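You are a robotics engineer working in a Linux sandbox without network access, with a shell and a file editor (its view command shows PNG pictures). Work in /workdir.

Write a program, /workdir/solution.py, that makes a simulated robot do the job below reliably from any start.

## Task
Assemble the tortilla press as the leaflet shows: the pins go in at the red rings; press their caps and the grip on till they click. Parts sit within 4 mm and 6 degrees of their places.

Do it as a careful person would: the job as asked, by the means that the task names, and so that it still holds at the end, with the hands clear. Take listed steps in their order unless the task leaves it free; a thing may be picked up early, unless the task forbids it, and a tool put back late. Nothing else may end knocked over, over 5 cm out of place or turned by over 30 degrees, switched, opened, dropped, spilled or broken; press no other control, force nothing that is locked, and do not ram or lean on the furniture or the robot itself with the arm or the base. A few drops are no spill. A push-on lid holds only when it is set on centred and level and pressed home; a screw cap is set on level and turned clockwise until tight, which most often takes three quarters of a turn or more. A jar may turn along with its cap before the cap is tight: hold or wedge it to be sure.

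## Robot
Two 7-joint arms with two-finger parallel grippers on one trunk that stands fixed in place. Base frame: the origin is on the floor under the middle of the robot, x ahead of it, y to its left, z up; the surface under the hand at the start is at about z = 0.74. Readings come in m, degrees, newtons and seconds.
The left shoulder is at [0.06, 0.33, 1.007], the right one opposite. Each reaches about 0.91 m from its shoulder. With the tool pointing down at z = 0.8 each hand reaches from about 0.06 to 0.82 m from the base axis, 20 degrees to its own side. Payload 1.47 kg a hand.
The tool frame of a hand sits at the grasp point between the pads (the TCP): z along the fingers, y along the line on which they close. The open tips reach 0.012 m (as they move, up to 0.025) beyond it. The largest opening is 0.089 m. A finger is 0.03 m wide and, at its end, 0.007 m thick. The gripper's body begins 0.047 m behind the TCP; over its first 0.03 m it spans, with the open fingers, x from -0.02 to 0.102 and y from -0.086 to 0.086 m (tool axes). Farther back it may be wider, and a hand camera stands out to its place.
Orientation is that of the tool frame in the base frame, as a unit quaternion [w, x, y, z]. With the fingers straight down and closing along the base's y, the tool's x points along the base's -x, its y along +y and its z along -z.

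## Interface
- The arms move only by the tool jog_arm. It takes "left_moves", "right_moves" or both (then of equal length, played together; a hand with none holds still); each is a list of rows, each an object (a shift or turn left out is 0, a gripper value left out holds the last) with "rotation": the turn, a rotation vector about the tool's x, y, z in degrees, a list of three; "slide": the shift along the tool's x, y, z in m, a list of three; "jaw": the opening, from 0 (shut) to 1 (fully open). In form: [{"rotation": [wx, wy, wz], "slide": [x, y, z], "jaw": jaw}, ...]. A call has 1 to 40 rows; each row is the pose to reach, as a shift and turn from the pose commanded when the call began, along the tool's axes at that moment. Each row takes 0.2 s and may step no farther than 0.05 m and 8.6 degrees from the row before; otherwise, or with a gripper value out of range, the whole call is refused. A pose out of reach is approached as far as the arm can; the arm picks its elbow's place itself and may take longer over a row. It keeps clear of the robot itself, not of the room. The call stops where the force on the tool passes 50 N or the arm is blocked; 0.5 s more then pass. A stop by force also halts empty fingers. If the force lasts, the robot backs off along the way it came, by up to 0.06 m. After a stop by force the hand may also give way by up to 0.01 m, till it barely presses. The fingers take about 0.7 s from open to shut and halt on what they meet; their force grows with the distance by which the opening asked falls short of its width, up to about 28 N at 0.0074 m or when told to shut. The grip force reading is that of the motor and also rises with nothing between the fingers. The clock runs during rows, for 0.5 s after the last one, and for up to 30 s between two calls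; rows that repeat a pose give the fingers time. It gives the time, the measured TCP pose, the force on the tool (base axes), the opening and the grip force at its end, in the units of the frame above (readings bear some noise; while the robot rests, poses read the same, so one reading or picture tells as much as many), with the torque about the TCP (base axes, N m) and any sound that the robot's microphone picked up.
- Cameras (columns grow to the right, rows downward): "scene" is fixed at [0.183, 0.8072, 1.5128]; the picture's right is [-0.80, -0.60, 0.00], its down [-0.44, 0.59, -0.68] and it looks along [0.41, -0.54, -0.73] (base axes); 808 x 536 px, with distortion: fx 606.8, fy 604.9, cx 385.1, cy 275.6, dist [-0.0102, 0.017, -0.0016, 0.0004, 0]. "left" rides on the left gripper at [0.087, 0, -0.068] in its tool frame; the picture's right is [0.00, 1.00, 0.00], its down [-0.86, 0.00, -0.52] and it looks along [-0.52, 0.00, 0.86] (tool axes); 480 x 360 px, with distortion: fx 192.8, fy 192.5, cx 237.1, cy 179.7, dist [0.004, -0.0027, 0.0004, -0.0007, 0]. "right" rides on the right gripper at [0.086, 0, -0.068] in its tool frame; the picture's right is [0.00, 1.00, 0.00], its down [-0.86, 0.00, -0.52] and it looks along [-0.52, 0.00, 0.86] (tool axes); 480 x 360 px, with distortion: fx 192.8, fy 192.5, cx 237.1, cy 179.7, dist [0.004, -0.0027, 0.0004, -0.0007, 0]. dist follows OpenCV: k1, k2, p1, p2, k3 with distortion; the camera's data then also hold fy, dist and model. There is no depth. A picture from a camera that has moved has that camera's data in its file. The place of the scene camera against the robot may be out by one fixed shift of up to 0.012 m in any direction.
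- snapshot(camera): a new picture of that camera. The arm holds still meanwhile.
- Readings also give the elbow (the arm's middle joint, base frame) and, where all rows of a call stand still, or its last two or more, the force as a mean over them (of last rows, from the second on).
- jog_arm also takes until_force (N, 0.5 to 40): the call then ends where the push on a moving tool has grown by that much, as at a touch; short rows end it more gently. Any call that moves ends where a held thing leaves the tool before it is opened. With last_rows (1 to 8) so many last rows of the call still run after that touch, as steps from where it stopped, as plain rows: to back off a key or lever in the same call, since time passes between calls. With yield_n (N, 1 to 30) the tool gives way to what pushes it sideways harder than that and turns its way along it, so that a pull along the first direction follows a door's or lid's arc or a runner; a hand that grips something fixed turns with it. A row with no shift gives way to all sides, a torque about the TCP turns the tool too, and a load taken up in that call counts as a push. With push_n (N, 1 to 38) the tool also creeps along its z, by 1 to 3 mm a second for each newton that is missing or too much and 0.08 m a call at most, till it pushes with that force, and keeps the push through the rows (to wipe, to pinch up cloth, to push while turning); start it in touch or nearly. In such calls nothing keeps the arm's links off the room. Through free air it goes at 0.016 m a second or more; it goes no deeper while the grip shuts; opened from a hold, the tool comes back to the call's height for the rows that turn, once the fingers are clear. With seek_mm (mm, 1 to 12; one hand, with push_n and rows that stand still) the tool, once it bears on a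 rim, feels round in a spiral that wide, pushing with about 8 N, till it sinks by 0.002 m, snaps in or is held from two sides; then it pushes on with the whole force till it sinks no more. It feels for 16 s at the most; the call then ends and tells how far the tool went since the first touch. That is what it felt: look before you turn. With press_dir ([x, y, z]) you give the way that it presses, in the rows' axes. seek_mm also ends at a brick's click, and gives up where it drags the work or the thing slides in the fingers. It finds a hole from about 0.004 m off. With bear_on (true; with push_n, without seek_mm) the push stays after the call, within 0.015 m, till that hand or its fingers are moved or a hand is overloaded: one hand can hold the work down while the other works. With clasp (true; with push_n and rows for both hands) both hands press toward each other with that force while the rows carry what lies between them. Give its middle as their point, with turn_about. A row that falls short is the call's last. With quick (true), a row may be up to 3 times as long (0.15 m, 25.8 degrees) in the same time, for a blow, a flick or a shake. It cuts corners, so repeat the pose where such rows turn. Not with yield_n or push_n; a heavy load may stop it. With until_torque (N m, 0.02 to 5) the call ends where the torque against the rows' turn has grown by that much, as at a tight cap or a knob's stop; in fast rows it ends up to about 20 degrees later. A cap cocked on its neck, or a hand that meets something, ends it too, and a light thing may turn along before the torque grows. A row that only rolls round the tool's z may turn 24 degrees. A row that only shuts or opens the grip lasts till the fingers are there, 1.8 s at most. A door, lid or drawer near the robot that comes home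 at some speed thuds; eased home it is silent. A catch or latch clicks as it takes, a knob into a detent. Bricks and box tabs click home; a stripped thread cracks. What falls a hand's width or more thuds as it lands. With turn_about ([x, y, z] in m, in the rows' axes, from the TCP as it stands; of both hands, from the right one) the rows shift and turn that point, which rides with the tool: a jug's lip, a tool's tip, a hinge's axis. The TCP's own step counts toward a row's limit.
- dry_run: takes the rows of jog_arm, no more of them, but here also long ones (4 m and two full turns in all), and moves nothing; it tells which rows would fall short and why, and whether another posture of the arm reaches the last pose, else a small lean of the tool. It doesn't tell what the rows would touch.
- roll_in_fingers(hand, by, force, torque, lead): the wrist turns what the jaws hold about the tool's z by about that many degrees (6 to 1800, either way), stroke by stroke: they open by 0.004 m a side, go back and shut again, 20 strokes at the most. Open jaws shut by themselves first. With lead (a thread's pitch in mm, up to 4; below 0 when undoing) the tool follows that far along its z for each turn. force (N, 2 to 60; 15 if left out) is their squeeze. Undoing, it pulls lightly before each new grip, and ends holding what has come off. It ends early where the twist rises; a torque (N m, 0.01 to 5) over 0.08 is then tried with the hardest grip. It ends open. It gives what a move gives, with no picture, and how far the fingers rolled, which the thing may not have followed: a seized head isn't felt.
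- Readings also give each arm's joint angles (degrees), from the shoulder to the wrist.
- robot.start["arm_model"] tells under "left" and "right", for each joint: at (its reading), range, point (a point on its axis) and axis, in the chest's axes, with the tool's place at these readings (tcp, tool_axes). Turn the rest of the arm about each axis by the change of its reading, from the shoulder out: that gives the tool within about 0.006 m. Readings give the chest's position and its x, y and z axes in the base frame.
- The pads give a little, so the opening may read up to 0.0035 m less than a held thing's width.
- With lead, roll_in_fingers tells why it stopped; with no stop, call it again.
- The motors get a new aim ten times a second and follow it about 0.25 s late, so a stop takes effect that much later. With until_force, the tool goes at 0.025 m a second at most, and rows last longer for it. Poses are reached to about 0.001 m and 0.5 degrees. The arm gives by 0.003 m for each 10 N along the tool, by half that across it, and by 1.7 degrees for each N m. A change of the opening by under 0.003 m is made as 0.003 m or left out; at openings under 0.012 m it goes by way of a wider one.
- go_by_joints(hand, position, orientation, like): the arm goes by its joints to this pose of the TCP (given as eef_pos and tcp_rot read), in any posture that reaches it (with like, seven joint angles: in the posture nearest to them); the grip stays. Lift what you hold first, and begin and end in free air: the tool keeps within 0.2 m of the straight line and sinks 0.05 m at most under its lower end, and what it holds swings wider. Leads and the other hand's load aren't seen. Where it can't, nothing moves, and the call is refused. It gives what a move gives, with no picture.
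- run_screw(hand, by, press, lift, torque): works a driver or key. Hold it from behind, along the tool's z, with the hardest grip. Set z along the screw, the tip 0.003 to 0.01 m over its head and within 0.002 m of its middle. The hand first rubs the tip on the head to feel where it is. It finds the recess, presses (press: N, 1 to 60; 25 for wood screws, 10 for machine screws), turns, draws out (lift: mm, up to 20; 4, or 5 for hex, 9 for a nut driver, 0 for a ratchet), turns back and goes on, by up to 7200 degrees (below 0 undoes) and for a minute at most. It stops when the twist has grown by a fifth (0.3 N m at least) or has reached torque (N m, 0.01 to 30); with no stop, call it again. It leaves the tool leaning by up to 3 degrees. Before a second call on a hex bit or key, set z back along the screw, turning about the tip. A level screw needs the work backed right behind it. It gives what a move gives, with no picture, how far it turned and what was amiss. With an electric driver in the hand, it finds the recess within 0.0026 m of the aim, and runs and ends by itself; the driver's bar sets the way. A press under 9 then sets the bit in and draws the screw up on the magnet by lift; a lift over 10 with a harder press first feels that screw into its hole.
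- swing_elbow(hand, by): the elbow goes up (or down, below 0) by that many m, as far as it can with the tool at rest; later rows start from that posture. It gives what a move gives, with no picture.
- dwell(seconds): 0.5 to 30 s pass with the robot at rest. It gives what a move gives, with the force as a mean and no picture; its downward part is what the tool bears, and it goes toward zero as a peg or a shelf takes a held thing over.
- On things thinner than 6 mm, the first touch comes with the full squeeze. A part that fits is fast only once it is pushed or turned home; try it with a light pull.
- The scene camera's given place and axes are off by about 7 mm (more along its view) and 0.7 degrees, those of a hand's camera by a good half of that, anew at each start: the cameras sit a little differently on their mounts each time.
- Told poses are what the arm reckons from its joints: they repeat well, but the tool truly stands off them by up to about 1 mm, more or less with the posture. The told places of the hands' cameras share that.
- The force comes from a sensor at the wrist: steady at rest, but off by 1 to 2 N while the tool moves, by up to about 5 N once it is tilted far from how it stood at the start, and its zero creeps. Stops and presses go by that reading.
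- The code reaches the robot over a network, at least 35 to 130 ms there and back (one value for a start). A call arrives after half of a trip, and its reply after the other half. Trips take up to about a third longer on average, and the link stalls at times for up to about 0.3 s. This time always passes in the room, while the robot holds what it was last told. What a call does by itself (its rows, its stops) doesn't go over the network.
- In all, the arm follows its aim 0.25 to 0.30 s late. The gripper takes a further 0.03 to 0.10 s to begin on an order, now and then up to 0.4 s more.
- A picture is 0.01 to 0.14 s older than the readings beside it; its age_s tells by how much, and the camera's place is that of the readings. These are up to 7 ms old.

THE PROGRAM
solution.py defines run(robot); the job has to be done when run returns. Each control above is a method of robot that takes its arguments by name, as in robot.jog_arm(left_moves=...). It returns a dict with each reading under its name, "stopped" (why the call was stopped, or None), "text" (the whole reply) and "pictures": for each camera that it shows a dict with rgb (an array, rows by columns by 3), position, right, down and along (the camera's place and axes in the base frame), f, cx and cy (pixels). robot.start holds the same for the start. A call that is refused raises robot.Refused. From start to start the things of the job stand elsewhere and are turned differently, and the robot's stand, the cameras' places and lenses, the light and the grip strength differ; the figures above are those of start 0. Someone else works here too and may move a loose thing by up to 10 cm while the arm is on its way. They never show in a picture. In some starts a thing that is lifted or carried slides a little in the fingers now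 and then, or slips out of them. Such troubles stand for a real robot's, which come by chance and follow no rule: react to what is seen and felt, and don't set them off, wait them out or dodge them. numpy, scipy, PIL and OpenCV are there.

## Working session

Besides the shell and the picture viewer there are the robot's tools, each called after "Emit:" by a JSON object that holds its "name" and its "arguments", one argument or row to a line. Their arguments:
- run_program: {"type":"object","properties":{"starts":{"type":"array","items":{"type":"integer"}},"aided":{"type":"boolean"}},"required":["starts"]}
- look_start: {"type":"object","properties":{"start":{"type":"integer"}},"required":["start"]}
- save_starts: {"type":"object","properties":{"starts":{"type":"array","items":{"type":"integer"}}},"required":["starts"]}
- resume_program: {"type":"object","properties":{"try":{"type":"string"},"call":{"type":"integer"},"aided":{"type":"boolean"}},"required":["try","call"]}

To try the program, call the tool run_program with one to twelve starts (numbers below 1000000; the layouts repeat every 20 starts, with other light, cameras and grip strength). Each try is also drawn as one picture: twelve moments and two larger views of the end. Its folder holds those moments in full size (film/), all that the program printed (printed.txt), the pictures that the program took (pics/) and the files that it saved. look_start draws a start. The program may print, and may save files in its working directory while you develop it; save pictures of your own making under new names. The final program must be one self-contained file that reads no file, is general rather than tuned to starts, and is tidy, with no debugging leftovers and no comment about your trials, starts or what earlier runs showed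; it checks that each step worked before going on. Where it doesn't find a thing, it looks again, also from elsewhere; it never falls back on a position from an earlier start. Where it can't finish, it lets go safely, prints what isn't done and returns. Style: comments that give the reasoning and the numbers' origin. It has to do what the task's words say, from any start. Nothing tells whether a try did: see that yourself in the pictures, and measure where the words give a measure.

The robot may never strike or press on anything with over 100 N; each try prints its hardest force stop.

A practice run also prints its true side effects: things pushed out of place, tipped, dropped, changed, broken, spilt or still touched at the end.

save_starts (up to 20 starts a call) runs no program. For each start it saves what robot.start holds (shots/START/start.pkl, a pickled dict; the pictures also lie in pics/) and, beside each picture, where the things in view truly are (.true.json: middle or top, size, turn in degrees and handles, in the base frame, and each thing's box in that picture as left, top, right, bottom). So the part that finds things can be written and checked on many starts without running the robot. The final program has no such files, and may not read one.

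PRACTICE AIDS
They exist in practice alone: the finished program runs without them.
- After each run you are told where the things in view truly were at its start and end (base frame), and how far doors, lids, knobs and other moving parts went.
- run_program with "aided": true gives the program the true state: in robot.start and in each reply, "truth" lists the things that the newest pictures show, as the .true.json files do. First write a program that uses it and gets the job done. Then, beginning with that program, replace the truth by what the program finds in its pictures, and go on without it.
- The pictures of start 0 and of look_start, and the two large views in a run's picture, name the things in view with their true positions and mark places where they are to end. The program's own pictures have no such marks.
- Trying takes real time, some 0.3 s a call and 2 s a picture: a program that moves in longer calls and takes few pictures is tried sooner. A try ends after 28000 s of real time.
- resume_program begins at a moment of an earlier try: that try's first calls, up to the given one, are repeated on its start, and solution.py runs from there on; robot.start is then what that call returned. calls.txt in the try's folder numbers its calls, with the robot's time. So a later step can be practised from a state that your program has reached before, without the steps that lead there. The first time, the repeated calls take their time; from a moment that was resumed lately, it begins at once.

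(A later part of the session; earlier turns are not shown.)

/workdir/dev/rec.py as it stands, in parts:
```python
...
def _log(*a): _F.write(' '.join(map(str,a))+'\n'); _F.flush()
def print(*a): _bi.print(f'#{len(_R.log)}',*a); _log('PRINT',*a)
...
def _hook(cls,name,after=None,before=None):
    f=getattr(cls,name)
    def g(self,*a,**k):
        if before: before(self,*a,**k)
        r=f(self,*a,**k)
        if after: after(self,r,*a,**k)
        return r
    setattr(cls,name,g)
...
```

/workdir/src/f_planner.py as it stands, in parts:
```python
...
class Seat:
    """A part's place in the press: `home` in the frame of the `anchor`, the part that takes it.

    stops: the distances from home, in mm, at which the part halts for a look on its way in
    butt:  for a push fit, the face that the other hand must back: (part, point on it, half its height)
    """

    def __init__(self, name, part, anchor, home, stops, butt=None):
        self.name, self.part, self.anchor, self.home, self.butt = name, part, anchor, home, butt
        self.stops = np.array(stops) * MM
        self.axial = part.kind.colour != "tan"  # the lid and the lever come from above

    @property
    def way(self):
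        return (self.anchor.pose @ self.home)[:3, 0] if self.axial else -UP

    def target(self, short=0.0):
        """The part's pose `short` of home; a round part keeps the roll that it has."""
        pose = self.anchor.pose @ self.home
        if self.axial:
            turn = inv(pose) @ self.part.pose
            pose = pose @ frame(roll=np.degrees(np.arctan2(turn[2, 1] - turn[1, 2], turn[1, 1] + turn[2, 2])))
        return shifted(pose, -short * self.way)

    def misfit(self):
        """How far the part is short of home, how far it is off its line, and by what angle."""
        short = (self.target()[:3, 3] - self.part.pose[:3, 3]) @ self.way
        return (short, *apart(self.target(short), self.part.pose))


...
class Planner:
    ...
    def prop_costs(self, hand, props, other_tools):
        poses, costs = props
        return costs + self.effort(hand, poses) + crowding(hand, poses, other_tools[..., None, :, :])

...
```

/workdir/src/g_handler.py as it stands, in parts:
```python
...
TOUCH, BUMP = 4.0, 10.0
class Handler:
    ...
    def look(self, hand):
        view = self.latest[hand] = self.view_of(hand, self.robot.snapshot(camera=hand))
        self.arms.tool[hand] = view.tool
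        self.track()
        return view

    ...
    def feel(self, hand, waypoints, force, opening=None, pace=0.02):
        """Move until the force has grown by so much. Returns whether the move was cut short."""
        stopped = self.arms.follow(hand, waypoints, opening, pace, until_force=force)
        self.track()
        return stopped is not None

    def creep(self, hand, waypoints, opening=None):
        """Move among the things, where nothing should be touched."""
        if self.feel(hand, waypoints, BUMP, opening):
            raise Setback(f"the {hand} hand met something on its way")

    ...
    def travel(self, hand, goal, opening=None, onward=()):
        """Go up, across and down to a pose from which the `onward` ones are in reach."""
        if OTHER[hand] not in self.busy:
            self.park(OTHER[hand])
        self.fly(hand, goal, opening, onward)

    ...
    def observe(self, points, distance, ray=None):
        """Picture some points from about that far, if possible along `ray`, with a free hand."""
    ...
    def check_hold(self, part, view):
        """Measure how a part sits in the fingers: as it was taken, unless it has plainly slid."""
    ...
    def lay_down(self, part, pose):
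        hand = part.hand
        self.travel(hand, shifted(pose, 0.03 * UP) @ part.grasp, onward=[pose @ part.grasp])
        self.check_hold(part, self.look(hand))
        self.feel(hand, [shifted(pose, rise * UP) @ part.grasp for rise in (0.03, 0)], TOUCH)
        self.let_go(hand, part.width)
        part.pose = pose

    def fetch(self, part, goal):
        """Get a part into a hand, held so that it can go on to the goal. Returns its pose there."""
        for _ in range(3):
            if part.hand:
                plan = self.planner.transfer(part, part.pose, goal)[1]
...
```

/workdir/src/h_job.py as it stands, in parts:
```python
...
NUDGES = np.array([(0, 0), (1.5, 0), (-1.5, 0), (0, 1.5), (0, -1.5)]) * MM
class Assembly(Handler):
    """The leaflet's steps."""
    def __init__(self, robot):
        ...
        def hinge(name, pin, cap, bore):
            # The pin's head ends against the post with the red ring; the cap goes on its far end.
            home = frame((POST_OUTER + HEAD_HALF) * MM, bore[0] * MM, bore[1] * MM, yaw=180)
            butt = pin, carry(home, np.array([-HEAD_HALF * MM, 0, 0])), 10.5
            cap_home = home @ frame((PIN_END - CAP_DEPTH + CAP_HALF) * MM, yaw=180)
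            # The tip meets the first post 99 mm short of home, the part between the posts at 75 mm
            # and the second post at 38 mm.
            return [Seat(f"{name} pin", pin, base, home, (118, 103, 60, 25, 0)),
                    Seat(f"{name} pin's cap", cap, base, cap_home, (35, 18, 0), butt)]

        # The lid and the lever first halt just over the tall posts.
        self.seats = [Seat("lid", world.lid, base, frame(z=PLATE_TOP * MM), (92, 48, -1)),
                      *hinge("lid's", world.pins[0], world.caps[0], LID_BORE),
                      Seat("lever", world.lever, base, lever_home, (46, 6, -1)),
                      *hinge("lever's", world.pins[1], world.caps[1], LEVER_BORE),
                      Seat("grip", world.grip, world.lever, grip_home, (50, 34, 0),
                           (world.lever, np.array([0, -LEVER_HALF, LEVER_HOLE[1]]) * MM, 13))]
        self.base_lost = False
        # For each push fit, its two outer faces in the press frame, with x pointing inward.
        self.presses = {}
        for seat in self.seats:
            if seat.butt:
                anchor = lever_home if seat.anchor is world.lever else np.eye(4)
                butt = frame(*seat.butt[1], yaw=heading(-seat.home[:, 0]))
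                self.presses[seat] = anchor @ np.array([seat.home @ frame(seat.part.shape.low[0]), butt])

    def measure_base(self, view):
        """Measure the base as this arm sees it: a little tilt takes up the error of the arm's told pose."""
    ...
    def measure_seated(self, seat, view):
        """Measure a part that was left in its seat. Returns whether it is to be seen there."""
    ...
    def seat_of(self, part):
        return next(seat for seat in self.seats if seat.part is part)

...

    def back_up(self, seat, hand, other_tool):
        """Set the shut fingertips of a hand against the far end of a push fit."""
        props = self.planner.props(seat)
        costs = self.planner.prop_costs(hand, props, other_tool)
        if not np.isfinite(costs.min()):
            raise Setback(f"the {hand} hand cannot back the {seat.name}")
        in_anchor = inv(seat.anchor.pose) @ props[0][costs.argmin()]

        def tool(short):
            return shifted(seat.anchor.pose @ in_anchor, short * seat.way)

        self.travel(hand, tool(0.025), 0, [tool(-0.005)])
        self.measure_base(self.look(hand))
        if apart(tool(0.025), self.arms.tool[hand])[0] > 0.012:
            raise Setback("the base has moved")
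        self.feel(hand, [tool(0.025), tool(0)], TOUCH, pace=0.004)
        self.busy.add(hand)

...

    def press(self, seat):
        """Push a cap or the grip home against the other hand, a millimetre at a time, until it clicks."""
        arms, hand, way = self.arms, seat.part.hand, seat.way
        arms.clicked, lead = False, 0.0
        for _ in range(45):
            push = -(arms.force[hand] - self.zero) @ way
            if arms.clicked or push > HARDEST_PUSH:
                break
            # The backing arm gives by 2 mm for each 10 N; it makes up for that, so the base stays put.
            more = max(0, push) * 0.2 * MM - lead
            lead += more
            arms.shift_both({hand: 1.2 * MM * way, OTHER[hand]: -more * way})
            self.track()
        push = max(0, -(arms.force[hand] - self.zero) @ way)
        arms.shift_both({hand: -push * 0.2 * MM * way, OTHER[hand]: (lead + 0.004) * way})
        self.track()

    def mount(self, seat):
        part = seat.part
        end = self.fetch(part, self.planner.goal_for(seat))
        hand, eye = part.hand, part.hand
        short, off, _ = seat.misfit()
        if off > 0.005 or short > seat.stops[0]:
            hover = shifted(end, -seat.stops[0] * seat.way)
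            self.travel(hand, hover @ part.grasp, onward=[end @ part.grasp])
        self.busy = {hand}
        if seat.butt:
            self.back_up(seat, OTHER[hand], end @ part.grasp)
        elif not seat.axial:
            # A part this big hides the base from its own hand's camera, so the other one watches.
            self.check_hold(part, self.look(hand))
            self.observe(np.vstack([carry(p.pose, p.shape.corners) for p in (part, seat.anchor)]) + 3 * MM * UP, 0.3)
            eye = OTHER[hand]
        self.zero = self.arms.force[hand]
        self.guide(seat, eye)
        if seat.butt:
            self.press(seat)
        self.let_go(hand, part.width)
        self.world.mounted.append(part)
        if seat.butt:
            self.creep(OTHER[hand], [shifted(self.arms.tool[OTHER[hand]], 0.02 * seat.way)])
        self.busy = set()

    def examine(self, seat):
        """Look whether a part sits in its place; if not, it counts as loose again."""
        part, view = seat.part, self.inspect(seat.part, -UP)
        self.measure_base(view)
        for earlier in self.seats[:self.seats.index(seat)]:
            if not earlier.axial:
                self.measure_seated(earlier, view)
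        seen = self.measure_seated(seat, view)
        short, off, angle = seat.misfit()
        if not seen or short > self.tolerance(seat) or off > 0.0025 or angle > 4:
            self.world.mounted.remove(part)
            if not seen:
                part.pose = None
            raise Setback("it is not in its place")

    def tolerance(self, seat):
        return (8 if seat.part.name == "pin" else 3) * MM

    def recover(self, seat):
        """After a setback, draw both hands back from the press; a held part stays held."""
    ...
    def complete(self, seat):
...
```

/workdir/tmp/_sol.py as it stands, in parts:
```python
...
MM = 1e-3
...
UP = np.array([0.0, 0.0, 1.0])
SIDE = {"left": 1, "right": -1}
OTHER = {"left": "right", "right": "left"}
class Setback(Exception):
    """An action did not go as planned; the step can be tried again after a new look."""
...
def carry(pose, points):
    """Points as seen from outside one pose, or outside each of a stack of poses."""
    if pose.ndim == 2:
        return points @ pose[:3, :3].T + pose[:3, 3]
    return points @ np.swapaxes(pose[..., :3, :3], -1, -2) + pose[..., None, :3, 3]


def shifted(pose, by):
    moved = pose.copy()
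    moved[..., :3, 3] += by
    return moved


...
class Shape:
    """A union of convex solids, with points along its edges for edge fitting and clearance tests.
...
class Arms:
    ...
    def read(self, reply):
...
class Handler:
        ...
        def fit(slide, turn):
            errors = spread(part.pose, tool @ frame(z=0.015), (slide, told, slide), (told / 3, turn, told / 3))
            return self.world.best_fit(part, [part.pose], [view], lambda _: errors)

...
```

```bash
cd /workdir && cat dev/rec.py dev/lg.sh dev/show.py dev/build.sh dev/t8.py; cat tmp/layouts.txt | head -60
```

```text
# ---- development recorder (not part of the final program)
import pickle as _pk, time as _tm, traceback as _tb, zlib as _zl, builtins as _bi
_F=None
def _log(*a): _F.write(' '.join(map(str,a))+'\n'); _F.flush()
def print(*a): _bi.print(f'#{len(_R.log)}',*a); _log('PRINT',*a)
def _d(T):
    sp,l=spin_and_lean(T); return f'{(T[:3,3]*1000).round(1).tolist()} {sp:.0f}/{norm(l):.0f}'
class _Rec:
    def __init__(s,robot): s.r=robot; s.start=robot.start; s.Refused=robot.Refused; s.log=[]; s.fits=[]; s.n=0
    def __getattr__(s,name):
        def call(**k):
            try: r=getattr(s.r,name)(**k)
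            except s.Refused as e: s.log.append((name,k,'REFUSED '+str(e))); print('   REFUSED',name,e); raise
            s.log.append((name,k,r)); n=len(s.log)
            if name=='dry_run':
                if 'every row is in reach' not in r['text']: _log('  #',n,'dry',r['text'][-300:].replace('\n',' '))
            elif name=='snapshot': _log('  #',n,'snap',k['camera'])
            else:
                extra=[l for l in r['text'].split('\n') if l and not l.startswith(('time_s','left_','right_','chest','left joints','right joints'))]
                hs=[h for h in SIDE if h+'_moves' in k or k.get('hand')==h]; o=''
                for h in hs:
                    w,x,y,z=r[h+'_tcp_rot']; T=pose_of(r[h+'_eef_pos'],Rotation.from_quat([x,y,z,w]))
                    o+=f" {h[0].upper()} {_d(T)} w{r[h+'_width']*1000:.1f} F{r.get(h+'_mean force',r[h+'_force'])}"+(f" el{np.round(r[h+'_elbow'],2).tolist()}" if 'until_force' not in k and len(hs)==1 else '')
                _log('  #',n,f"t{r.get('time_s'):.0f}",name.replace('jog_arm','jog'),k.get('until_force',''),o,' | '.join(extra)[:230])
            return r
        return call
def _hook(cls,name,after=None,before=None):
    f=getattr(cls,name)
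    def g(self,*a,**k):
        if before: before(self,*a,**k)
        r=f(self,*a,**k)
        if after: after(self,r,*a,**k)
        return r
    setattr(cls,name,g)
def _view(self,r,*a,**k): r.n=len(_R.log)
_hook(Handler,'view_of',_view)
def _fit(self,r,part,guesses,views,*a,**k):
    if r[1] is None: return
    _R.fits.append((len(_R.log),[v.n for v in views],[v.camera.offset for v in views],part.name,r[0],r[1],guesses[0]))
    if len(views)<5:
        d=untwist(inv(guesses[0])@r[1]); _log(f'      fit {part.name} {r[0]:.2f}',(d[:3]*1000).round(1).tolist(),np.degrees(d[3:]).round(1).tolist())
_hook(World,'best_fit',_fit)
def _state(self,tag):
    _log(tag,' '.join(f"{p.name}{(p.pose[:3,3]*1000).round().astype(int).tolist()}/{heading(p.pose[:,0]):.0f}" if p.pose is not None else p.name+'?' for p in self.world.parts))
_hook(Handler,'survey',lambda self,r:_state(self,'SURVEY'))
_hook(Assembly,'complete',lambda self,r,seat:_log('DONE' if r else 'FAILED',seat.name,np.round(np.multiply(seat.misfit(),(1000,1000,1)),1) if seat.part.pose is not None else None),lambda self,seat:_log('STEP',seat.name))
_hook(Planner,'first_leg',lambda self,r,part,goal:_log(' PLAN',part.name,r[0][0],_d(part.pose@r[0][1]),'->',_d(r[0][3]@r[0][1]),'final' if r[1] else 'stage'))
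for _n in ('guide','press','back_up','examine'): _hook(Assembly,_n,None,lambda self,seat,*a,_n=_n:_log(' '+_n.upper(),np.round(np.multiply(seat.misfit(),(1000,1000,1)),1)))
for _n in ('locate','find_mouth','pick','lay_down'): _hook(Handler,_n,None,lambda self,part,*a,_n=_n:_log(' '+_n.upper(),part.name))
_bs=bore_shade
def bore_shade(*a):
    r=_bs(*a); _log('      shade',r); return r
_run=run
def run(robot):
    global _R,_F
    _F=open('log.txt','w'); _R=_Rec(robot); t=_tm.time()
    try: (_experiment if '_experiment' in globals() else _run)(_R)
    except Exception: print(_tb.format_exc())
    finally:
        print('calls',len(_R.log),'real',round(_tm.time()-t),'cpu',round(_tm.process_time()))
        open('rec.pkl','wb').write(_zl.compress(_pk.dumps((dict(robot.start),_R.log)),1))
        _pk.dump(_R.fits,open('fits.pkl','wb'))
#!/bin/bash
# lg.sh dir from_pattern [lines] [width]
sed -n "/$2/,\$p" runs/$1/log.txt | grep -v "go_by" | sed 's/stopped in row \([0-9]*\) ([a-z]* hand): the force on the tool changed by as much as was asked.*/TOUCH \1/; s/ el\[.*\] *$//; s/, /,/g; s/   */ /g' | head -${3:-80} | cut -c1-${4:-150}
# show.py run_dir scale cols n[@x0,y0,x1,y1] ... : snapshots by call number, with the fits made on them
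import sys; sys.path.insert(0,'dev')
from lib import *
S=load('h'); globals().update({k:v for k,v in vars(S).items() if not k.startswith('__')})
d=sys.argv[1]; sc=float(sys.argv[2]); cols=int(sys.argv[3]); s,log=rec(d); fits=pickle.load(open(d+'/fits.pkl','rb')); w=World(); shapes={p.name:p.shape for p in w.parts+[w.rest]}
ims=[]
for a in sys.argv[4:]:
    raw=a.endswith('r'); a=a.rstrip('r'); n=int(a.split('@')[0]); name,k,r=log[n-1]; c=k['camera']
    last=[x[2] for x in log[:n] if x[0]=='jog_arm'][-1]; cam=Camera(); v=View(r['pictures'][c],cam,last[c+'_width']); th={}
    v.image=r['pictures'][c]['rgb'].astype(np.float32)
    for m,ns,offs,pn,score,T,g in fits:
        if n in ns and m<=n+0:
            cam.offset=offs[ns.index(n)]
            if pn not in th or score>th[pn][0]-0.08*0: th[pn]=(score,T)
    im=overlay(S,v,[] if raw else [(shapes[p],T) for p,(q,T) in th.items()],sc)
    if '@' in a: x0,y0,x1,y1=(int(float(q)*sc) for q in a.split('@')[1].split(',')); im=im[y0:y1,x0:x1].copy()
    cv2.putText(im,f'{n} '+' '.join(f'{p} {q:.2f}' for p,(q,T) in th.items()),(4,14),0,0.5,(0,255,0),1); ims.append(im)
h=max(i.shape[0] for i in ims); wd=max(i.shape[1] for i in ims)
ims=[np.pad(i,((0,h-i.shape[0]),(0,wd-i.shape[1]),(0,0))) for i in ims]; ims+=[ims[0]*0]*(-len(ims)%cols)
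cv2.imwrite('tmp/a.png',np.vstack([np.hstack(ims[k:k+cols]) for k in range(0,len(ims),cols)]))
#!/bin/bash
# build.sh final | dev [experiment]
cd /workdir
if [ "$1" = final ]; then cat src/*.py | grep -v '# DEV$' > solution.py
else cat src/*.py > solution.py; grep -q '^def run' solution.py || echo 'def run(robot): pass' >> solution.py; cat dev/rec.py $2 >> solution.py; fi
python -m py_compile solution.py && wc -l solution.py
import sys; sys.path.insert(0,'dev')
from lib import *
S=load('h'); globals().update({k:v for k,v in vars(S).items() if not k.startswith('__')})
ims=[]
for d,n in (('runs/006_start23',70),('runs/006_start28',71)):
    s,log=rec(d); fits=pickle.load(open(d+'/fits.pkl','rb')); w=World(); c=log[n-1][1]['camera']
    f=[f for f in fits if f[1]==[n] and f[3]=='base'][0]; cam=Camera(); cam.offset=f[2][0]; v=View(log[n-1][2]['pictures'][c],cam,.021)
    lid=[f for f in fits if f[3]=='lid'][-1][5]; pin=[f for f in fits if f[3]=='pin'][-1][5]
    tool=[x[2] for x in log[:n] if x[0]=='jog_arm' and len(x[1][c+'_moves'] if c+'_moves' in x[1] else [])==2][-1]; w_,x,y,z=tool[c+'_tcp_rot']; T=pose_of(tool[c+'_eef_pos'],Rotation.from_quat([x,y,z,w_]))
    pin=v.tool@inv(T)@pin
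    th=[(w.base.shape,f[6]),(w.lid.shape,lid),(w.pins[0].shape,pin)]
    i=visible_edges(v,w.base.shape,f[6],th[1:]); sc,_,_=scan_part(v,w.base,f[6],i,3); o,con=nearest_edges(*sc,3); print(len(i),np.percentile(con,[10,30,50,70,90]).round(),np.percentile(abs(o),[10,30,50,70,90]).round(1),in_place(o,con,3).mean())
    v.image=255*(v.image/255)**.6
    ims.append(overlay(S,v,th,4)[180*4:350*4,(140 if n==70 else 0)*4:][:,:1400])
cv2.imwrite('tmp/a.png',np.vstack([i[:,:1360] for i in ims]))
--- 0 [0.4547, 0.2541, 1.0607] [0.4366, -0.154, 1.0094] [0.183  0.8072 1.5128] (536, 808, 3) (360, 480, 3) 192.8
   end cap [0.538, -0.118, 0.751] [0.021, 0.021, 0.02] -14.0 90
   end cap [0.556, -0.019, 0.751] [0.021, 0.021, 0.02] 39.0 90
   hinge pin [0.436, -0.091, 0.76] [0.021, 0.021, 0.116] -94.0 90
   hinge pin [0.49, -0.095, 0.76] [0.021, 0.021, 0.116] -94.0 90
   lever grip [0.673, 0.001, 0.752] [0.025, 0.025, 0.07] -65.0 90
   pin rest [0.463, -0.088, 0.75] [0.06, 0.084, 0.021] -94.0 0
   press base [0.634, 0.201, 0.796] [0.19, 0.274, 0.111] -89.0 0
   press lever [0.732, 0.071, 0.754] [0.036, 0.028, 0.223] -90.0 90
   press lid [0.585, 0.478, 0.763] [0.19, 0.23, 0.047] -24.0 0
--- 1 [0.4363, 0.1546, 1.012] [0.4228, -0.1897, 1.0314] [0.0326 0.714  1.3729] (536, 808, 3) (360, 480, 3) 192.8
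   end cap [0.606, -0.226, 0.751] [0.021, 0.021, 0.02] 29.0 90
   end cap [0.657, -0.133, 0.751] [0.021, 0.021, 0.02] 40.0 90
   hinge pin [0.467, -0.182, 0.76] [0.021, 0.021, 0.116] -108.0 90
   hinge pin [0.518, -0.199, 0.76] [0.021, 0.021, 0.116] -108.0 90
   lever grip [0.73, -0.128, 0.752] [0.025, 0.025, 0.07] -93.0 90
   pin rest [0.494, -0.186, 0.75] [0.06, 0.084, 0.021] -108.0 0
   press base [0.558, 0.111, 0.796] [0.19, 0.274, 0.111] 83.0 0
   press lever [0.584, -0.052, 0.754] [0.036, 0.028, 0.223] -89.0 90
   press lid [0.643, 0.384, 0.763] [0.19, 0.23, 0.047] -18.0 0
--- 2 [0.4296, 0.1718, 1.0638] [0.4437, -0.1323, 1.0547] [0.1297 0.7075 1.5361] (536, 808, 3) (360, 480, 3) 192.8
   end cap [0.703, -0.077, 0.751] [0.021, 0.021, 0.02] 8.0 90
   end cap [0.844, -0.135, 0.751] [0.021, 0.021, 0.02] 21.0 90
   hinge pin [0.507, -0.082, 0.76] [0.021, 0.021, 0.116] -103.0 90
   hinge pin [0.56, -0.094, 0.76] [0.021, 0.021, 0.116] -103.0 90
   lever grip [0.64, -0.1, 0.752] [0.025, 0.025, 0.07] -63.0 90
   pin rest [0.534, -0.083, 0.75] [0.06, 0.084, 0.021] -103.0 0
   press base [0.601, 0.152, 0.796] [0.19, 0.274, 0.111] -96.0 0
   press lever [0.659, 0.005, 0.754] [0.036, 0.028, 0.223] -90.0 90
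   press lid [0.651, 0.418, 0.763] [0.19, 0.23, 0.047] 61.0 0
--- 3 [0.3867, 0.0641, 1.0838] [0.4061, -0.2222, 1.0939] [0.1143 0.5598 1.5924] (536, 808, 3) (360, 480, 3) 192.8
   end cap [0.704, -0.269, 0.751] [0.021, 0.021, 0.02] 0.0 90
   end cap [0.731, -0.208, 0.751] [0.021, 0.021, 0.02] 40.0 90
   hinge pin [0.475, -0.19, 0.76] [0.021, 0.021, 0.116] -87.0 90
   hinge pin [0.529, -0.188, 0.76] [0.021, 0.021, 0.116] -87.0 90
   lever grip [0.597, -0.058, 0.752] [0.025, 0.025, 0.07] -82.0 90
   pin rest [0.502, -0.184, 0.75] [0.06, 0.084, 0.021] -87.0 0
   press base [0.584, 0.074, 0.796] [0.19, 0.274, 0.111] -91.0 0
   press lever [0.674, -0.118, 0.754] [0.036, 0.028, 0.223] -94.0 90
   press lid [0.586, 0.352, 0.763] [0.19, 0.23, 0.047] -112.0 0
--- 4 [0.422, 0.1909, 1.0537] [0.3525, -0.1713, 1.0967] [0.0236 0.768  1.3959] (536, 808, 3) (360, 480, 3) 192.8
   end cap [0.604, -0.09, 0.751] [0.021, 0.021, 0.02] 14.0 90
   end cap [0.662, -0.193, 0.751] [0.021, 0.021, 0.02] -16.0 90
   hinge pin [0.454, -0.125, 0.76] [0.021, 0.021, 0.116] -81.0 90
   hinge pin [0.508, -0.116, 0.76] [0.021, 0.021, 0.116] -81.0 90
   lever grip [0.69, -0.084, 0.752] [0.025, 0.025, 0.07] -110.0 90
   pin rest [0.48, -0.116, 0.75] [0.06, 0.084, 0.021] -81.0 0
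   press base [0.557, 0.158, 0.796] [0.19, 0.274, 0.111] -87.0 0
   press lever [0.668, 0.004, 0.754] [0.036, 0.028, 0.223] -94.0 90
   press lid [0.584, 0.439, 0.763] [0.19, 0.23, 0.047] -55.0 0
--- 5 [0.4463, 0.2879, 1.0432] [0.4867, -0.1163, 0.9983] [0.2242 0.8487 1.5015] (536, 808, 3) (360, 480, 3) 192.8
   end cap [0.645, 0.006, 0.751] [0.021, 0.021, 0.02] 42.0 90
   end cap [0.662, -0.075, 0.751] [0.021, 0.021, 0.02] 3.0 90
   hinge pin [0.498, 0.012, 0.76] [0.021, 0.021, 0.116] -95.0 90
   hinge pin [0.552, 0.008, 0.76] [0.021, 0.021, 0.116] -95.0 90
   lever grip [0.803, 0.012, 0.752] [0.025, 0.025, 0.07] -114.0 90
   pin rest [0.525, 0.015, 0.75] [0.06, 0.084, 0.021] -95.0 0
   press base [0.608, 0.303, 0.796] [0.19, 0.274, 0.111] -80.0 0
   press lever [0.749, 0.113, 0.754] [0.036, 0.028, 0.223] -94.0 90
   press lid [0.574, 0.57, 0.763] [0.19, 0.23, 0.047] 1.0 0
```

```bash
cd /workdir && dev/lg.sh 007_start28 "STEP lid's pin" 60; ls runs/007_start28
```

```text
STEP lid's pin
 PLAN pin right [457.9,-260.9,776.6] 76/15 -> [456.5,17.7,809.6] 4/21 final
 PICK pin
 # 58 t128 jog L [401.0,520.1,999.6] 130/0 w88.8 F[0.39,0.4,0.14]
 # 61 t137 jog R [454.8,-272.1,890.5] 75/15 w29.7 F[-0.34,-0.05,0.52]
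 # 62 t140 jog 10.0 R [455.0,-272.0,819.8] 76/15 w29.7 F[-0.31,-0.07,0.48] 
 # 63 snap right
 fit pin 0.67 [1.6,0.7,0.0] [-0.0,-0.0,0.1]
 # 64 t144 jog 10.0 R [458.4,-259.3,776.8] 75/15 w29.7 F[-0.36,-0.13,0.51] 
 # 65 t145 jog R [458.4,-259.3,776.7] 75/15 w21.3 F[-0.41,-0.18,0.6]
 # 66 t151 jog 10.0 R [458.1,-259.2,902.6] 75/15 w21.3 F[-0.32,0.06,-0.04] 
 # 68 t158 jog R [388.6,-100.4,930.9] -117/11 w21.3 F[-0.4,-0.01,-0.13]
 # 69 t163 jog R [339.5,14.0,906.7] 3/21 w21.3 F[-0.25,-0.33,-0.25]
 # 70 t168 jog 10.0 R [337.5,13.8,809.3] 4/21 w21.3 F[-0.18,-0.22,-0.39] 
 GUIDE [1.192e+02 6.000e-01 1.000e-01]
 # 71 snap right
 fit base 0.35 [-1.1,-0.7,0.9] [-0.2,-0.0,-0.0]
 fit base 0.49 [6.2,-1.6,0.0] [0.0,0.0,0.1]
 fit pin 0.56 [0.2,0.2,0.0] [-0.0,-0.3,-0.0]
 fit pin 0.55 [0.7,0.2,-0.2] [-0.0,-0.4,-0.0]
 # 72 t170 jog 4.0 R [348.0,16.5,810.9] 4/21 w21.3 F[-0.37,-0.27,-0.36] 
 # 73 snap right
 fit base 0.43 [0.8,-0.3,1.8] [0.1,0.3,0.1]
 fit base 0.11 [-9.4,1.4,-0.0] [0.0,0.0,-0.2]
 fit pin 0.55 [0.1,0.1,0.1] [-0.0,-0.4,-0.0]
 fit pin 0.55 [0.2,0.1,-0.0] [-0.0,-0.5,-0.0]
 # 74 t174 jog 4.0 R [389.4,17.0,811.0] 4/21 w21.3 F[-0.32,-0.99,-0.22] 
 # 75 snap right
 fit base 0.10 [-5.2,5.2,-0.0] [-0.0,-0.0,-6.2]
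 fit base 0.06 [-3.3,-6.6,-0.0] [0.0,0.0,-179.1]
 fit base 0.02 [0.1,9.3,0.0] [0.0,0.0,-179.4]
 fit base 0.07 [-3.8,8.6,0.0] [-0.0,0.0,91.4]
 fit base 0.04 [1.5,4.9,0.0] [0.0,-0.0,-176.0]
 fit base 0.14 [-11.6,0.7,-0.1] [0.0,-0.0,1.7]
 fit base 0.04 [0.5,0.2,-0.0] [0.0,0.0,175.8]
 fit base 0.05 [-1.6,-2.6,0.0] [-0.0,0.0,-170.2]
PRINT lid's pin: the base is not where it was
 # 76 t179 jog 20 R [332.3,15.8,810.7] 4/21 w21.3 F[-0.45,-0.36,-0.21] 
 LOCATE base
 # 78 t184 jog L [538.7,146.1,919.3] 120/20 w88.8 F[0.85,0.03,0.14]
 # 79 snap left
 fit base 0.40 [-9.0,3.9,-0.0] [0.0,0.0,0.4]
 # 81 t188 jog L [399.8,519.9,1001.0] 130/0 w88.8 F[0.36,0.39,0.19]
 # 83 t190 jog 10.0 R [340.6,10.2,811.3] 4/21 w21.3 F[-0.46,-0.19,-0.36] 
 GUIDE [1.188e+02 6.000e-01 1.000e-01]
 # 84 snap right
 fit base 0.18 [-0.7,-0.0,0.5] [-0.2,0.0,-0.1]
 fit base 0.27 [3.2,-3.1,0.2] [0.1,0.0,0.1]
 fit pin 0.61 [0.0,0.1,-0.1] [-0.0,-0.2,0.0]
 fit pin 0.61 [0.3,0.1,-0.2] [-0.0,-0.3,0.0]
 # 85 t193 jog 4.0 R [354.0,14.7,810.6] 4/21 w21.3 F[-0.21,-0.1,-0.32] 
 # 86 snap right
 fit base 0.29 [0.5,-0.1,1.1] [-0.1,0.3,-0.1]
 fit base 0.27 [-3.9,0.9,0.0] [0.0,-0.0,-0.5]
 fit pin 0.56 [0.0,0.1,0.0] [-0.0,-0.3,0.0]
 fit pin 0.47 [-4.3,0.1,3.4] [0.0,-6.1,0.0]
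 # 87 t197 jog 4.0 R [396.2,15.6,810.9] 4/20 w21.3 F[-0.82,0.12,-0.06] 
 # 88 snap right
 fit base 0.07 [0.6,-2.5,-0.1] [0.0,0.0,2.3]
 fit base 0.04 [-0.5,7.4,0.0] [-0.0,0.0,2.3]
calls.txt
film
film.png
fits.pkl
log.txt
pics
printed.txt
rec.pkl
solution.py
```

View /workdir/start0/pics/000_scene.png

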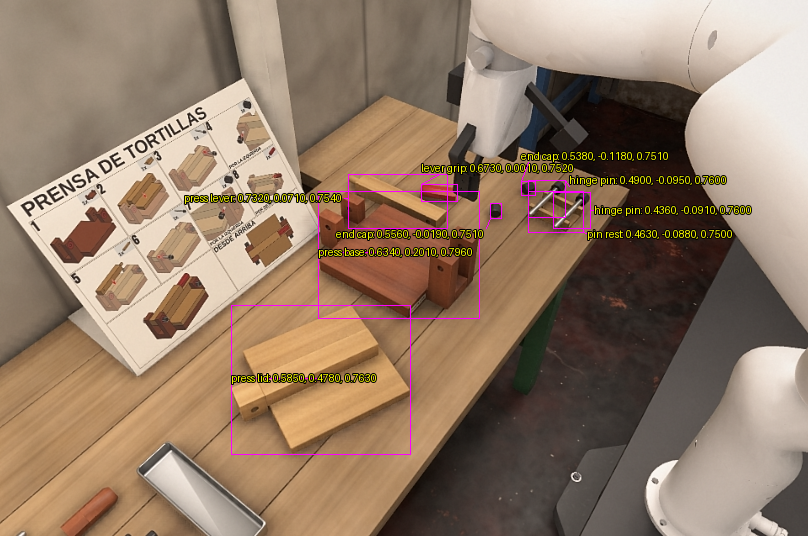

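```bash
cd /workdir && python dev/show.py runs/007_start28 1.6 2 71 73 75r 79
```

```text
(no output)
```

View /workdir/tmp/a.png

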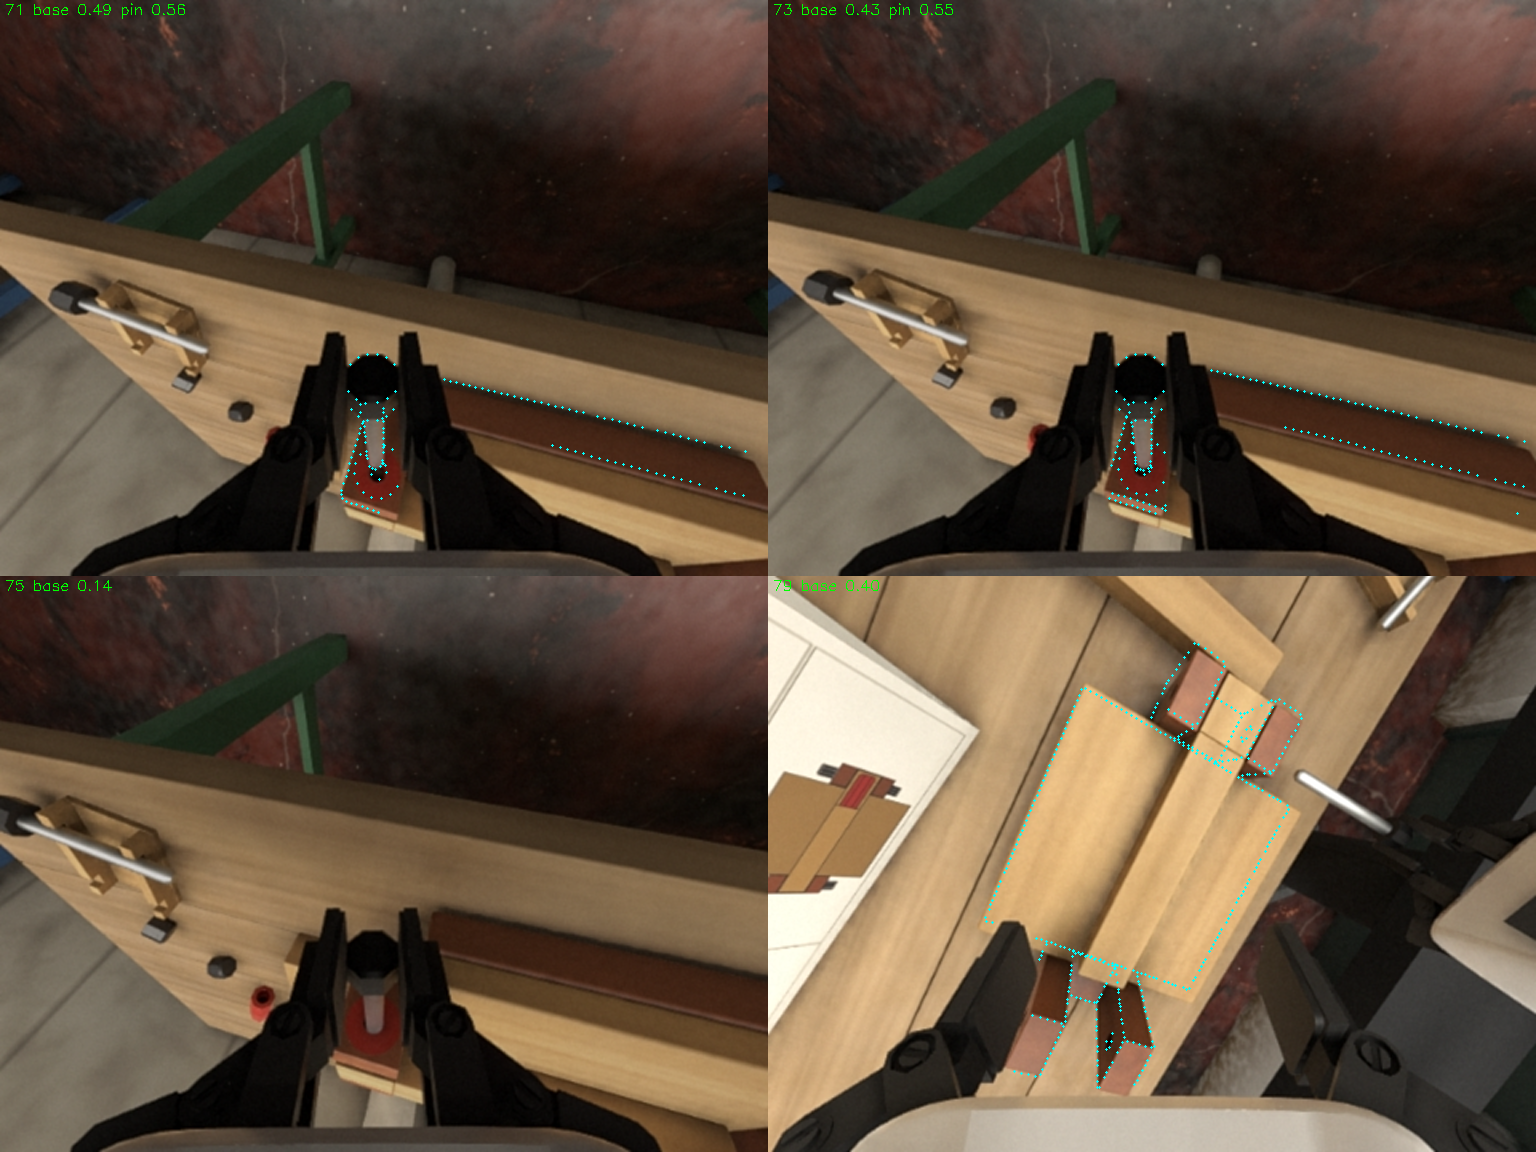

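```bash
cd /workdir && python - <<'E'
import re
p='src/f_planner.py'; s=open(p).read()
s=s.replace('''    stops: the distances from home, in mm, at which the part halts for a look on its way in
    butt:  for a push fit, the face that the other hand must back: (part, point on it, half its height)
    """

    def __init__(self, name, part, anchor, home, stops, butt=None):
        self.name, self.part, self.anchor, self.home, self.butt = name, part, anchor, home, butt
        self.stops = np.array(stops) * MM
''','''    Distances are in mm short of home:
    stops:   where the part halts for a look on its way in
    entry:   from where on it is led by its hole, and no longer by sight
    engaged: where it may come to a stop and yet have found its way in
    slack:   where it may be left
    butt:    for a push fit, the face that the other hand must back: (part, point on it, half its height)
    """

    def __init__(self, name, part, anchor, home, stops, entry=0, engaged=3, slack=3, butt=None):
        self.name, self.part, self.anchor, self.home, self.butt = name, part, anchor, home, butt
        self.stops = np.array(stops) * MM
        self.entry, self.engaged, self.slack = entry * MM, engaged * MM, slack * MM
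''')
open(p,'w').write(s)
p='src/h_job.py'; s=open(p).read()
s=s.replace('''(118, 103, 60, 25, 0)),
                    Seat(f"{name} pin's cap", cap, base, cap_home, (35, 18, 0), butt)]''','''(118, 103, 0), 94, 5, 8),
                    Seat(f"{name} pin's cap", cap, base, cap_home, (35, 17, 0), 9, 9, 2, butt)]''')
s=s.replace('''grip_home, (50, 34, 0),
''','''grip_home, (50, 34, 0), 22, 22, 3,
''')
a=s.index('    def back_up('); b=s.index('    def press(')
s=s[:a]+'''    def back_up(self, seat):
        """Set the shut fingertips of the free hand against the far end of a push fit."""
        hand, props = OTHER[seat.part.hand], self.planner.props(seat)
        costs = self.planner.prop_costs(hand, props, seat.target() @ seat.part.grasp)
        if not np.isfinite(costs.min()):
            raise Setback(f"the {hand} hand cannot back the {seat.name}")
        tool = props[0][costs.argmin()]
        self.travel(hand, shifted(tool, 0.025 * seat.way), 0, [shifted(tool, -0.005 * seat.way)])
        self.feel(hand, [tool], TOUCH, pace=0.004)
        self.busy.add(hand)

    def watch(self, seat):
        """Put the free hand where it sees both the held part and its seat.

        A hand's own camera sees little of the press past its load, and nothing of how a pin droops.
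        """
        part, ray = seat.part, None
        points = [carry(thing.pose, thing.shape.corners) for thing in (part, seat.anchor)]
        if seat.axial:
            points[1] = carry(seat.target(seat.entry), part.shape.corners)[::4]
            side = np.cross(UP, seat.way)
            ray = side * np.sign(side @ (0.5, -SIDE[OTHER[part.hand]], 0)) - UP
        self.observe(np.vstack(points) + 3 * MM * UP, 0.24 if seat.axial else 0.3, ray)

    def sight(self, seat):
        """Measure the press and the held part with the watching hand; returns the tool's pose for home."""
        part, view = seat.part, self.look(OTHER[seat.part.hand])
        self.measure_base(view)
        if seat.anchor is not self.world.base:
            self.measure_seated(self.seat_of(seat.anchor), view)
        self.check_hold(part, view)
        _, off, angle = seat.misfit()
        if off > 0.015 or angle > 20:
            raise Setback(f"the {seat.name} is far off its line")
        return seat.target() @ part.grasp

    def guide(self, seat):
        """Move a held part along its way in: by sight from stop to stop, then straight on by feel."""
        hand, nudges = seat.part.hand, iter(NUDGES)
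        nudge, short = next(nudges), np.inf
        for _ in range(14):
            if short > seat.entry and OTHER[hand] not in self.busy:
                home = self.sight(seat)
            short = (home - self.arms.tool[hand])[:3, 3] @ seat.way
            stop = next((stop for stop in seat.stops if stop < short - 3 * MM), seat.stops[-1])
            across = seat.target()[:3, 1:3] if seat.axial else seat.target()[:3, :2]
            poses = [shifted(home, across @ nudge - distance * seat.way) for distance in (short, stop)]
            if seat.butt and stop == seat.stops[-1] and OTHER[hand] not in self.busy:
                self.back_up(seat)
                self.look(hand)  # DEV
                self.look(OTHER[hand])  # DEV
            blocked = self.feel(hand, poses, TOUCH, pace=0.003)
            short = (home - self.arms.tool[hand])[:3, 3] @ seat.way
            if short < seat.engaged or (not blocked and stop == seat.stops[-1]):
                return
            if blocked:
                nudge = next(nudges, None)
                if nudge is None:
                    break
                self.creep(hand, [shifted(self.arms.tool[hand], -5 * MM * seat.way)])
        raise Setback(f"the {seat.name} does not go in")

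'''+s[b:]
a=s.index('        hand, eye = part.hand, part.hand'); b=s.index('        if seat.butt:\n            self.press(seat)')
s=s[:a]+'''        hand = part.hand
        short, off, _ = seat.misfit()
        if off > 0.005 or short > seat.stops[0]:
            hover = shifted(end, -seat.stops[0] * seat.way)
            self.travel(hand, hover @ part.grasp, onward=[end @ part.grasp])
        self.busy = {hand}
        self.check_hold(part, self.look(hand))
        self.watch(seat)
        self.zero = self.arms.force[hand]
        self.guide(seat)
'''+s[b:]
s=s.replace('self.tolerance(seat)','seat.slack')
s=s.replace('''    def tolerance(self, seat):
        return (8 if seat.part.name == "pin" else 3) * MM

''','')
open(p,'w').write(s)

p='dev/rec.py'; s=open(p).read()
s=s.replace("lambda self,seat:_log('STEP',seat.name))","lambda self,seat:(_log('STEP',seat.name),_save(self,seat)))")
s=s.replace("def _state(self,tag):","""def _save(self,seat):
    w=self.world
    st=dict(call=len(_R.log),step=self.seats.index(seat),parts=[(p.pose,p.mouth_known) for p in w.parts+[w.rest]],mounted=[w.parts.index(p) for p in w.mounted],
            cams={h:(c.offset,c.wood) for h,c in self.cameras.items()},room=[(sh.solids,T) for sh,T in w.room],inland=(w.inland*1000).clip(0,255).astype(np.uint8),bare=(w.bare*1000).clip(0,255).astype(np.uint8))
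    _pk.dump(st,open(f"state{st['step']}.pkl",'wb'))
def _state(self,tag):""")
s=s.replace("for _n in ('guide','press','back_up','examine'):","_hook(Assembly,'sight',lambda self,r,seat:_log('    sight',np.round(np.multiply(seat.misfit(),(1000,1000,1)),1).tolist()))\nfor _n in ('guide','press','back_up','examine'):")
s=s.replace("np.round(np.multiply(seat.misfit(),(1000,1000,1)),1)))\nfor _n in ('locate'","np.round(np.multiply(seat.misfit(),(1000,1000,1)),1).tolist()))\nfor _n in ('locate'")
open(p,'w').write(s)
open('dev/resume.py','w').write('''# resume.py RUN STEP [last_step]: writes tmp/resume_exp.py, which carries on from the state that RUN saved before STEP
import sys,pickle,zlib,base64
raw=open(f'runs/{sys.argv[1]}/state{sys.argv[2]}.pkl','rb').read(); st=pickle.loads(raw); last=int(sys.argv[3]) if len(sys.argv)>3 else 6
open('tmp/resume_exp.py','w').write(f"""
import base64 as _b64
def _experiment(robot):
    st=_pk.loads(_zl.decompress(_b64.b64decode({base64.b64encode(zlib.compress(raw,9))!r})))
    robot.start=dict(robot.start); robot.start['pictures']={{h:robot.snapshot(camera=h)['pictures'][h] for h in SIDE}}
    job=Assembly(robot); w=job.world
    for p,(T,k) in zip(w.parts+[w.rest],st['parts']): p.pose,p.mouth_known,p.last_place=T,k,None if T is None else T[:2,3]
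    w.mounted=[w.parts[k] for k in st['mounted']]
    for h,(o,wd) in st['cams'].items(): job.cameras[h].offset,job.cameras[h].wood=o,wd
    w.room=[(Shape(s,spacing=0.02 if k==2 else 1),T) for k,(s,T) in enumerate(st['room'])]; w.inland,w.bare=st['inland']*np.float32(MM),st['bare']*np.float32(MM)
    for seat in job.seats[st['step']:{last}+1]:
        if not job.complete(seat): break
""")
print('call',st['call'])
''')
E
dev/build.sh dev; tail -5 runs/007_start28/calls.txt; head -3 runs/007_start28/calls.txt
```

```text
1919 solution.py
94 210.5 s jog_arm
95 211.7 s jog_arm
96 212.5 s go_by_joints
97 213.6 s jog_arm
98 213.7 s snapshot
1 0.4 s dry_run
2 6.6 s jog_arm
3 8.5 s go_by_joints
```

Emit:
{"name": "run_program", "arguments": {
  "starts": [28,23]
}}

```text
start 28: the program ran to its end; ended at 258 s after 141 calls; force stops 0; side effects: press pin1 is still touched; picture: runs/008_start28/film.png
truly, at the start (base frame, m): press base middle [0.519, 0.132, 0.796], turned -178.0 degrees; press lid middle [0.538, 0.407, 0.763], turned -179.0 degrees; press lever middle [0.612, -0.051, 0.754], turned -94.0 degrees; hinge pin middle [0.422, -0.184, 0.76], turned -104.0 degrees; hinge pin middle [0.474, -0.197, 0.76], turned -104.0 degrees; lever grip middle [0.682, -0.136, 0.752], turned -107.0 degrees; end cap middle [0.596, -0.159, 0.751], turned 34.0 degrees; end cap middle [0.544, -0.206, 0.751], turned -21.0 degrees; pin rest middle [0.449, -0.185, 0.75], turned -104.0 degrees
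truly, at the end (base frame, m): press base middle [0.521, 0.132, 0.796], turned -177.0 degrees; press lid middle [0.523, 0.112, 0.793], turned -177.0 degrees; press lever middle [0.612, -0.051, 0.754], turned -94.0 degrees; hinge pin middle [0.422, -0.184, 0.76], turned -124.0 degrees; hinge pin middle [0.427, 0.015, 0.793], turned 98.0 degrees; lever grip middle [0.682, -0.136, 0.752], turned -107.0 degrees; end cap middle [0.596, -0.159, 0.751], turned 34.0 degrees; end cap middle [0.544, -0.206, 0.751], turned -21.0 degrees; pin rest middle [0.449, -0.185, 0.75], turned -104.0 degrees; tortilla press leaflet middle [0.808, 0.29, 0.873], turned -100.0 degrees
#91 lid's pin: the lid's pin does not go in
#118 lid's pin: the lid's pin does not go in
#141 lid's pin: the lid's pin does not go in
#141 calls 141 real 308 cpu 16

start 23: the program ran to its end; ended at 484 s after 230 calls; force stops 0; side effects: none; picture: runs/008_start23/film.png
truly, at the start (base frame, m): press base middle [0.584, 0.074, 0.796], turned -91.0 degrees; press lid middle [0.586, 0.352, 0.763], turned -112.0 degrees; press lever middle [0.674, -0.118, 0.754], turned -94.0 degrees; hinge pin middle [0.475, -0.19, 0.76], turned -87.0 degrees; hinge pin middle [0.529, -0.188, 0.76], turned -87.0 degrees; lever grip middle [0.597, -0.058, 0.752], turned -82.0 degrees; end cap middle [0.704, -0.269, 0.751], turned 0.0 degrees; end cap middle [0.731, -0.208, 0.751], turned 40.0 degrees; pin rest middle [0.502, -0.184, 0.75], turned -87.0 degrees
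truly, at the end (base frame, m): press base middle [0.585, 0.063, 0.796], turned -93.0 degrees; press lid middle [0.605, 0.063, 0.793], turned -93.0 degrees; press lever middle [0.674, -0.118, 0.754], turned -94.0 degrees; hinge pin middle [0.701, 0.055, 0.794], turned 177.0 degrees; hinge pin middle [0.529, -0.188, 0.76], turned -67.0 degrees; lever grip middle [0.597, -0.058, 0.752], turned -82.0 degrees; end cap middle [0.704, 0.109, 0.794], turned 177.0 degrees; pin rest middle [0.502, -0.184, 0.75], turned -87.0 degrees; tortilla press leaflet middle [0.874, 0.348, 0.873], turned -86.0 degrees
#89 lid's pin: the lid's pin does not go in
#229 lid's pin's cap: the left hand met something on its way
#230 lid's pin's cap: there is no way to take the cap
#230 lid's pin's cap: there is no way to take the cap
#230 calls 230 real 629 cpu 32
```

```bash
cd /workdir; dev/lg.sh 008_start28 "GUIDE \[11" 50 130
```

```text
 GUIDE [118.2,0.9,0.3]
 # 77 snap left
 fit base 0.78 [-0.2,0.2,0.1] [0.1,0.1,0.1]
 fit base 0.77 [-0.1,0.3,0.1] [0.0,0.0,0.1]
 fit pin 0.35 [0.6,-0.8,-0.3] [-0.1,-0.5,-0.6]
 fit pin 0.34 [1.3,-0.4,-0.2] [-0.1,-2.0,-0.0]
 sight [118.0,1.4,0.9]
 # 78 t179 jog 4.0 R [353.1,15.3,809.9] 4/21 w21.3 F[-0.41,-0.19,-0.27] 
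 # 79 snap left
 fit base 0.82 [0.1,-0.1,0.2] [0.0,0.0,0.0]
 fit base 0.83 [0.1,0.0,0.1] [0.0,0.0,0.0]
 fit pin 0.40 [-0.1,0.0,-0.5] [-0.1,-0.1,-0.1]
 fit pin 0.46 [-1.2,-0.3,-1.1] [-0.1,-0.2,-0.0]
 sight [102.8,1.2,0.2]
 # 80 t181 jog 4.0 R [360.5,16.0,811.4] 4/20 w21.3 F[-0.3,-0.2,0.0] TOUCH 6
 # 81 t182 jog 10.0 R [355.8,16.3,811.1] 4/20 w21.3 F[-0.34,-0.15,-0.17] 
 # 82 snap left
 fit base 0.82 [0.1,0.1,0.1] [0.1,0.0,0.1]
 fit base 0.84 [0.2,0.1,0.1] [0.0,0.0,0.1]
 fit pin 0.45 [-0.4,0.0,0.3] [-0.1,-0.5,-0.3]
 fit pin 0.45 [-0.4,0.2,0.3] [-0.0,-1.4,0.0]
 sight [100.6,0.9,0.4]
 # 83 t184 jog 4.0 R [359.6,16.6,810.2] 4/20 w21.3 F[-0.5,-0.2,-0.3] TOUCH 5
 # 84 t185 jog 10.0 R [354.9,16.9,811.0] 4/20 w21.3 F[-0.34,-0.18,-0.31] 
 # 85 snap left
 fit base 0.75 [-0.8,0.2,0.0] [0.1,0.0,0.2]
 fit base 0.76 [-0.5,0.2,0.1] [0.0,-0.0,0.4]
 fit pin 0.37 [1.0,-0.4,-0.4] [-0.0,-0.1,-0.2]
 fit pin 0.39 [2.3,0.6,1.0] [-0.0,-1.0,0.1]
 sight [102.0,1.6,0.7]
 # 86 t187 jog 4.0 R [363.2,13.6,811.3] 5/20 w21.3 F[-0.6,-0.4,-0.1] TOUCH 7
 # 87 t188 jog 10.0 R [357.9,13.2,811.8] 5/20 w21.3 F[-0.4,-0.21,-0.23] 
 # 88 t190 jog 4.0 R [360.9,15.3,811.8] 5/20 w21.3 F[-1.0,-0.3,-0.3] TOUCH 4
 # 89 t191 jog 10.0 R [356.4,15.6,812.8] 5/20 w21.3 F[-0.42,-0.33,-0.44] 
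 # 90 snap left
 fit base 0.80 [0.2,0.0,-0.0] [0.1,-0.0,0.1]
 fit base 0.79 [0.3,0.0,0.0] [0.0,0.0,0.2]
 fit pin 0.39 [0.2,-0.0,0.0] [-0.1,-0.4,-0.4]
 fit pin 0.40 [0.4,-0.1,-0.9] [-0.0,-1.7,-0.0]
 sight [100.3,1.8,0.4]
 # 91 t193 jog 4.0 R [361.0,14.3,809.3] 5/20 w21.3 F[-1.0,-0.1,-0.2] TOUCH 6
PRINT lid's pin: the lid's pin does not go in
 # 92 t195 jog 20 L [457.1,93.5,958.6] -90/20 w88.8 F[0.64,0.24,0.06] 
 # 93 t197 jog 20 R [338.7,13.6,809.6] 6/20 w21.3 F[-0.37,-0.18,-0.19] 
 # 95 t204 jog L [401.7,506.3,999.1] 135/1 w88.5 F[0.52,0.37,0.15]
 # 96 t206 jog L [400.7,519.9,1000.3] 130/0 w88.8 F[0.58,0.0,0.02]
 # 98 snap right
 fit pin 0.08 [0.2,0.1,-0.0] [-0.0,0.8,0.0]
 fit pin 0.15 [1.8,0.2,-7.7] [-0.2,7.7,0.1]
 # 100 t214 jog L [446.1,95.7,920.0] -95/19 w88.8 F[0.61,-0.13,0.04]
```

```bash
cd /workdir && grep -n "snap right" runs/008_start28/log.txt | tail -4; python dev/show.py runs/008_start28 3.2 2 79@120,60,360,220 79@120,60,360,220r 90@120,60,360,220 98@120,180,360,340r
```

```text
75:  # 64 snap right
83:  # 72 snap right
136:  # 98 snap right
192:  # 121 snap right
```

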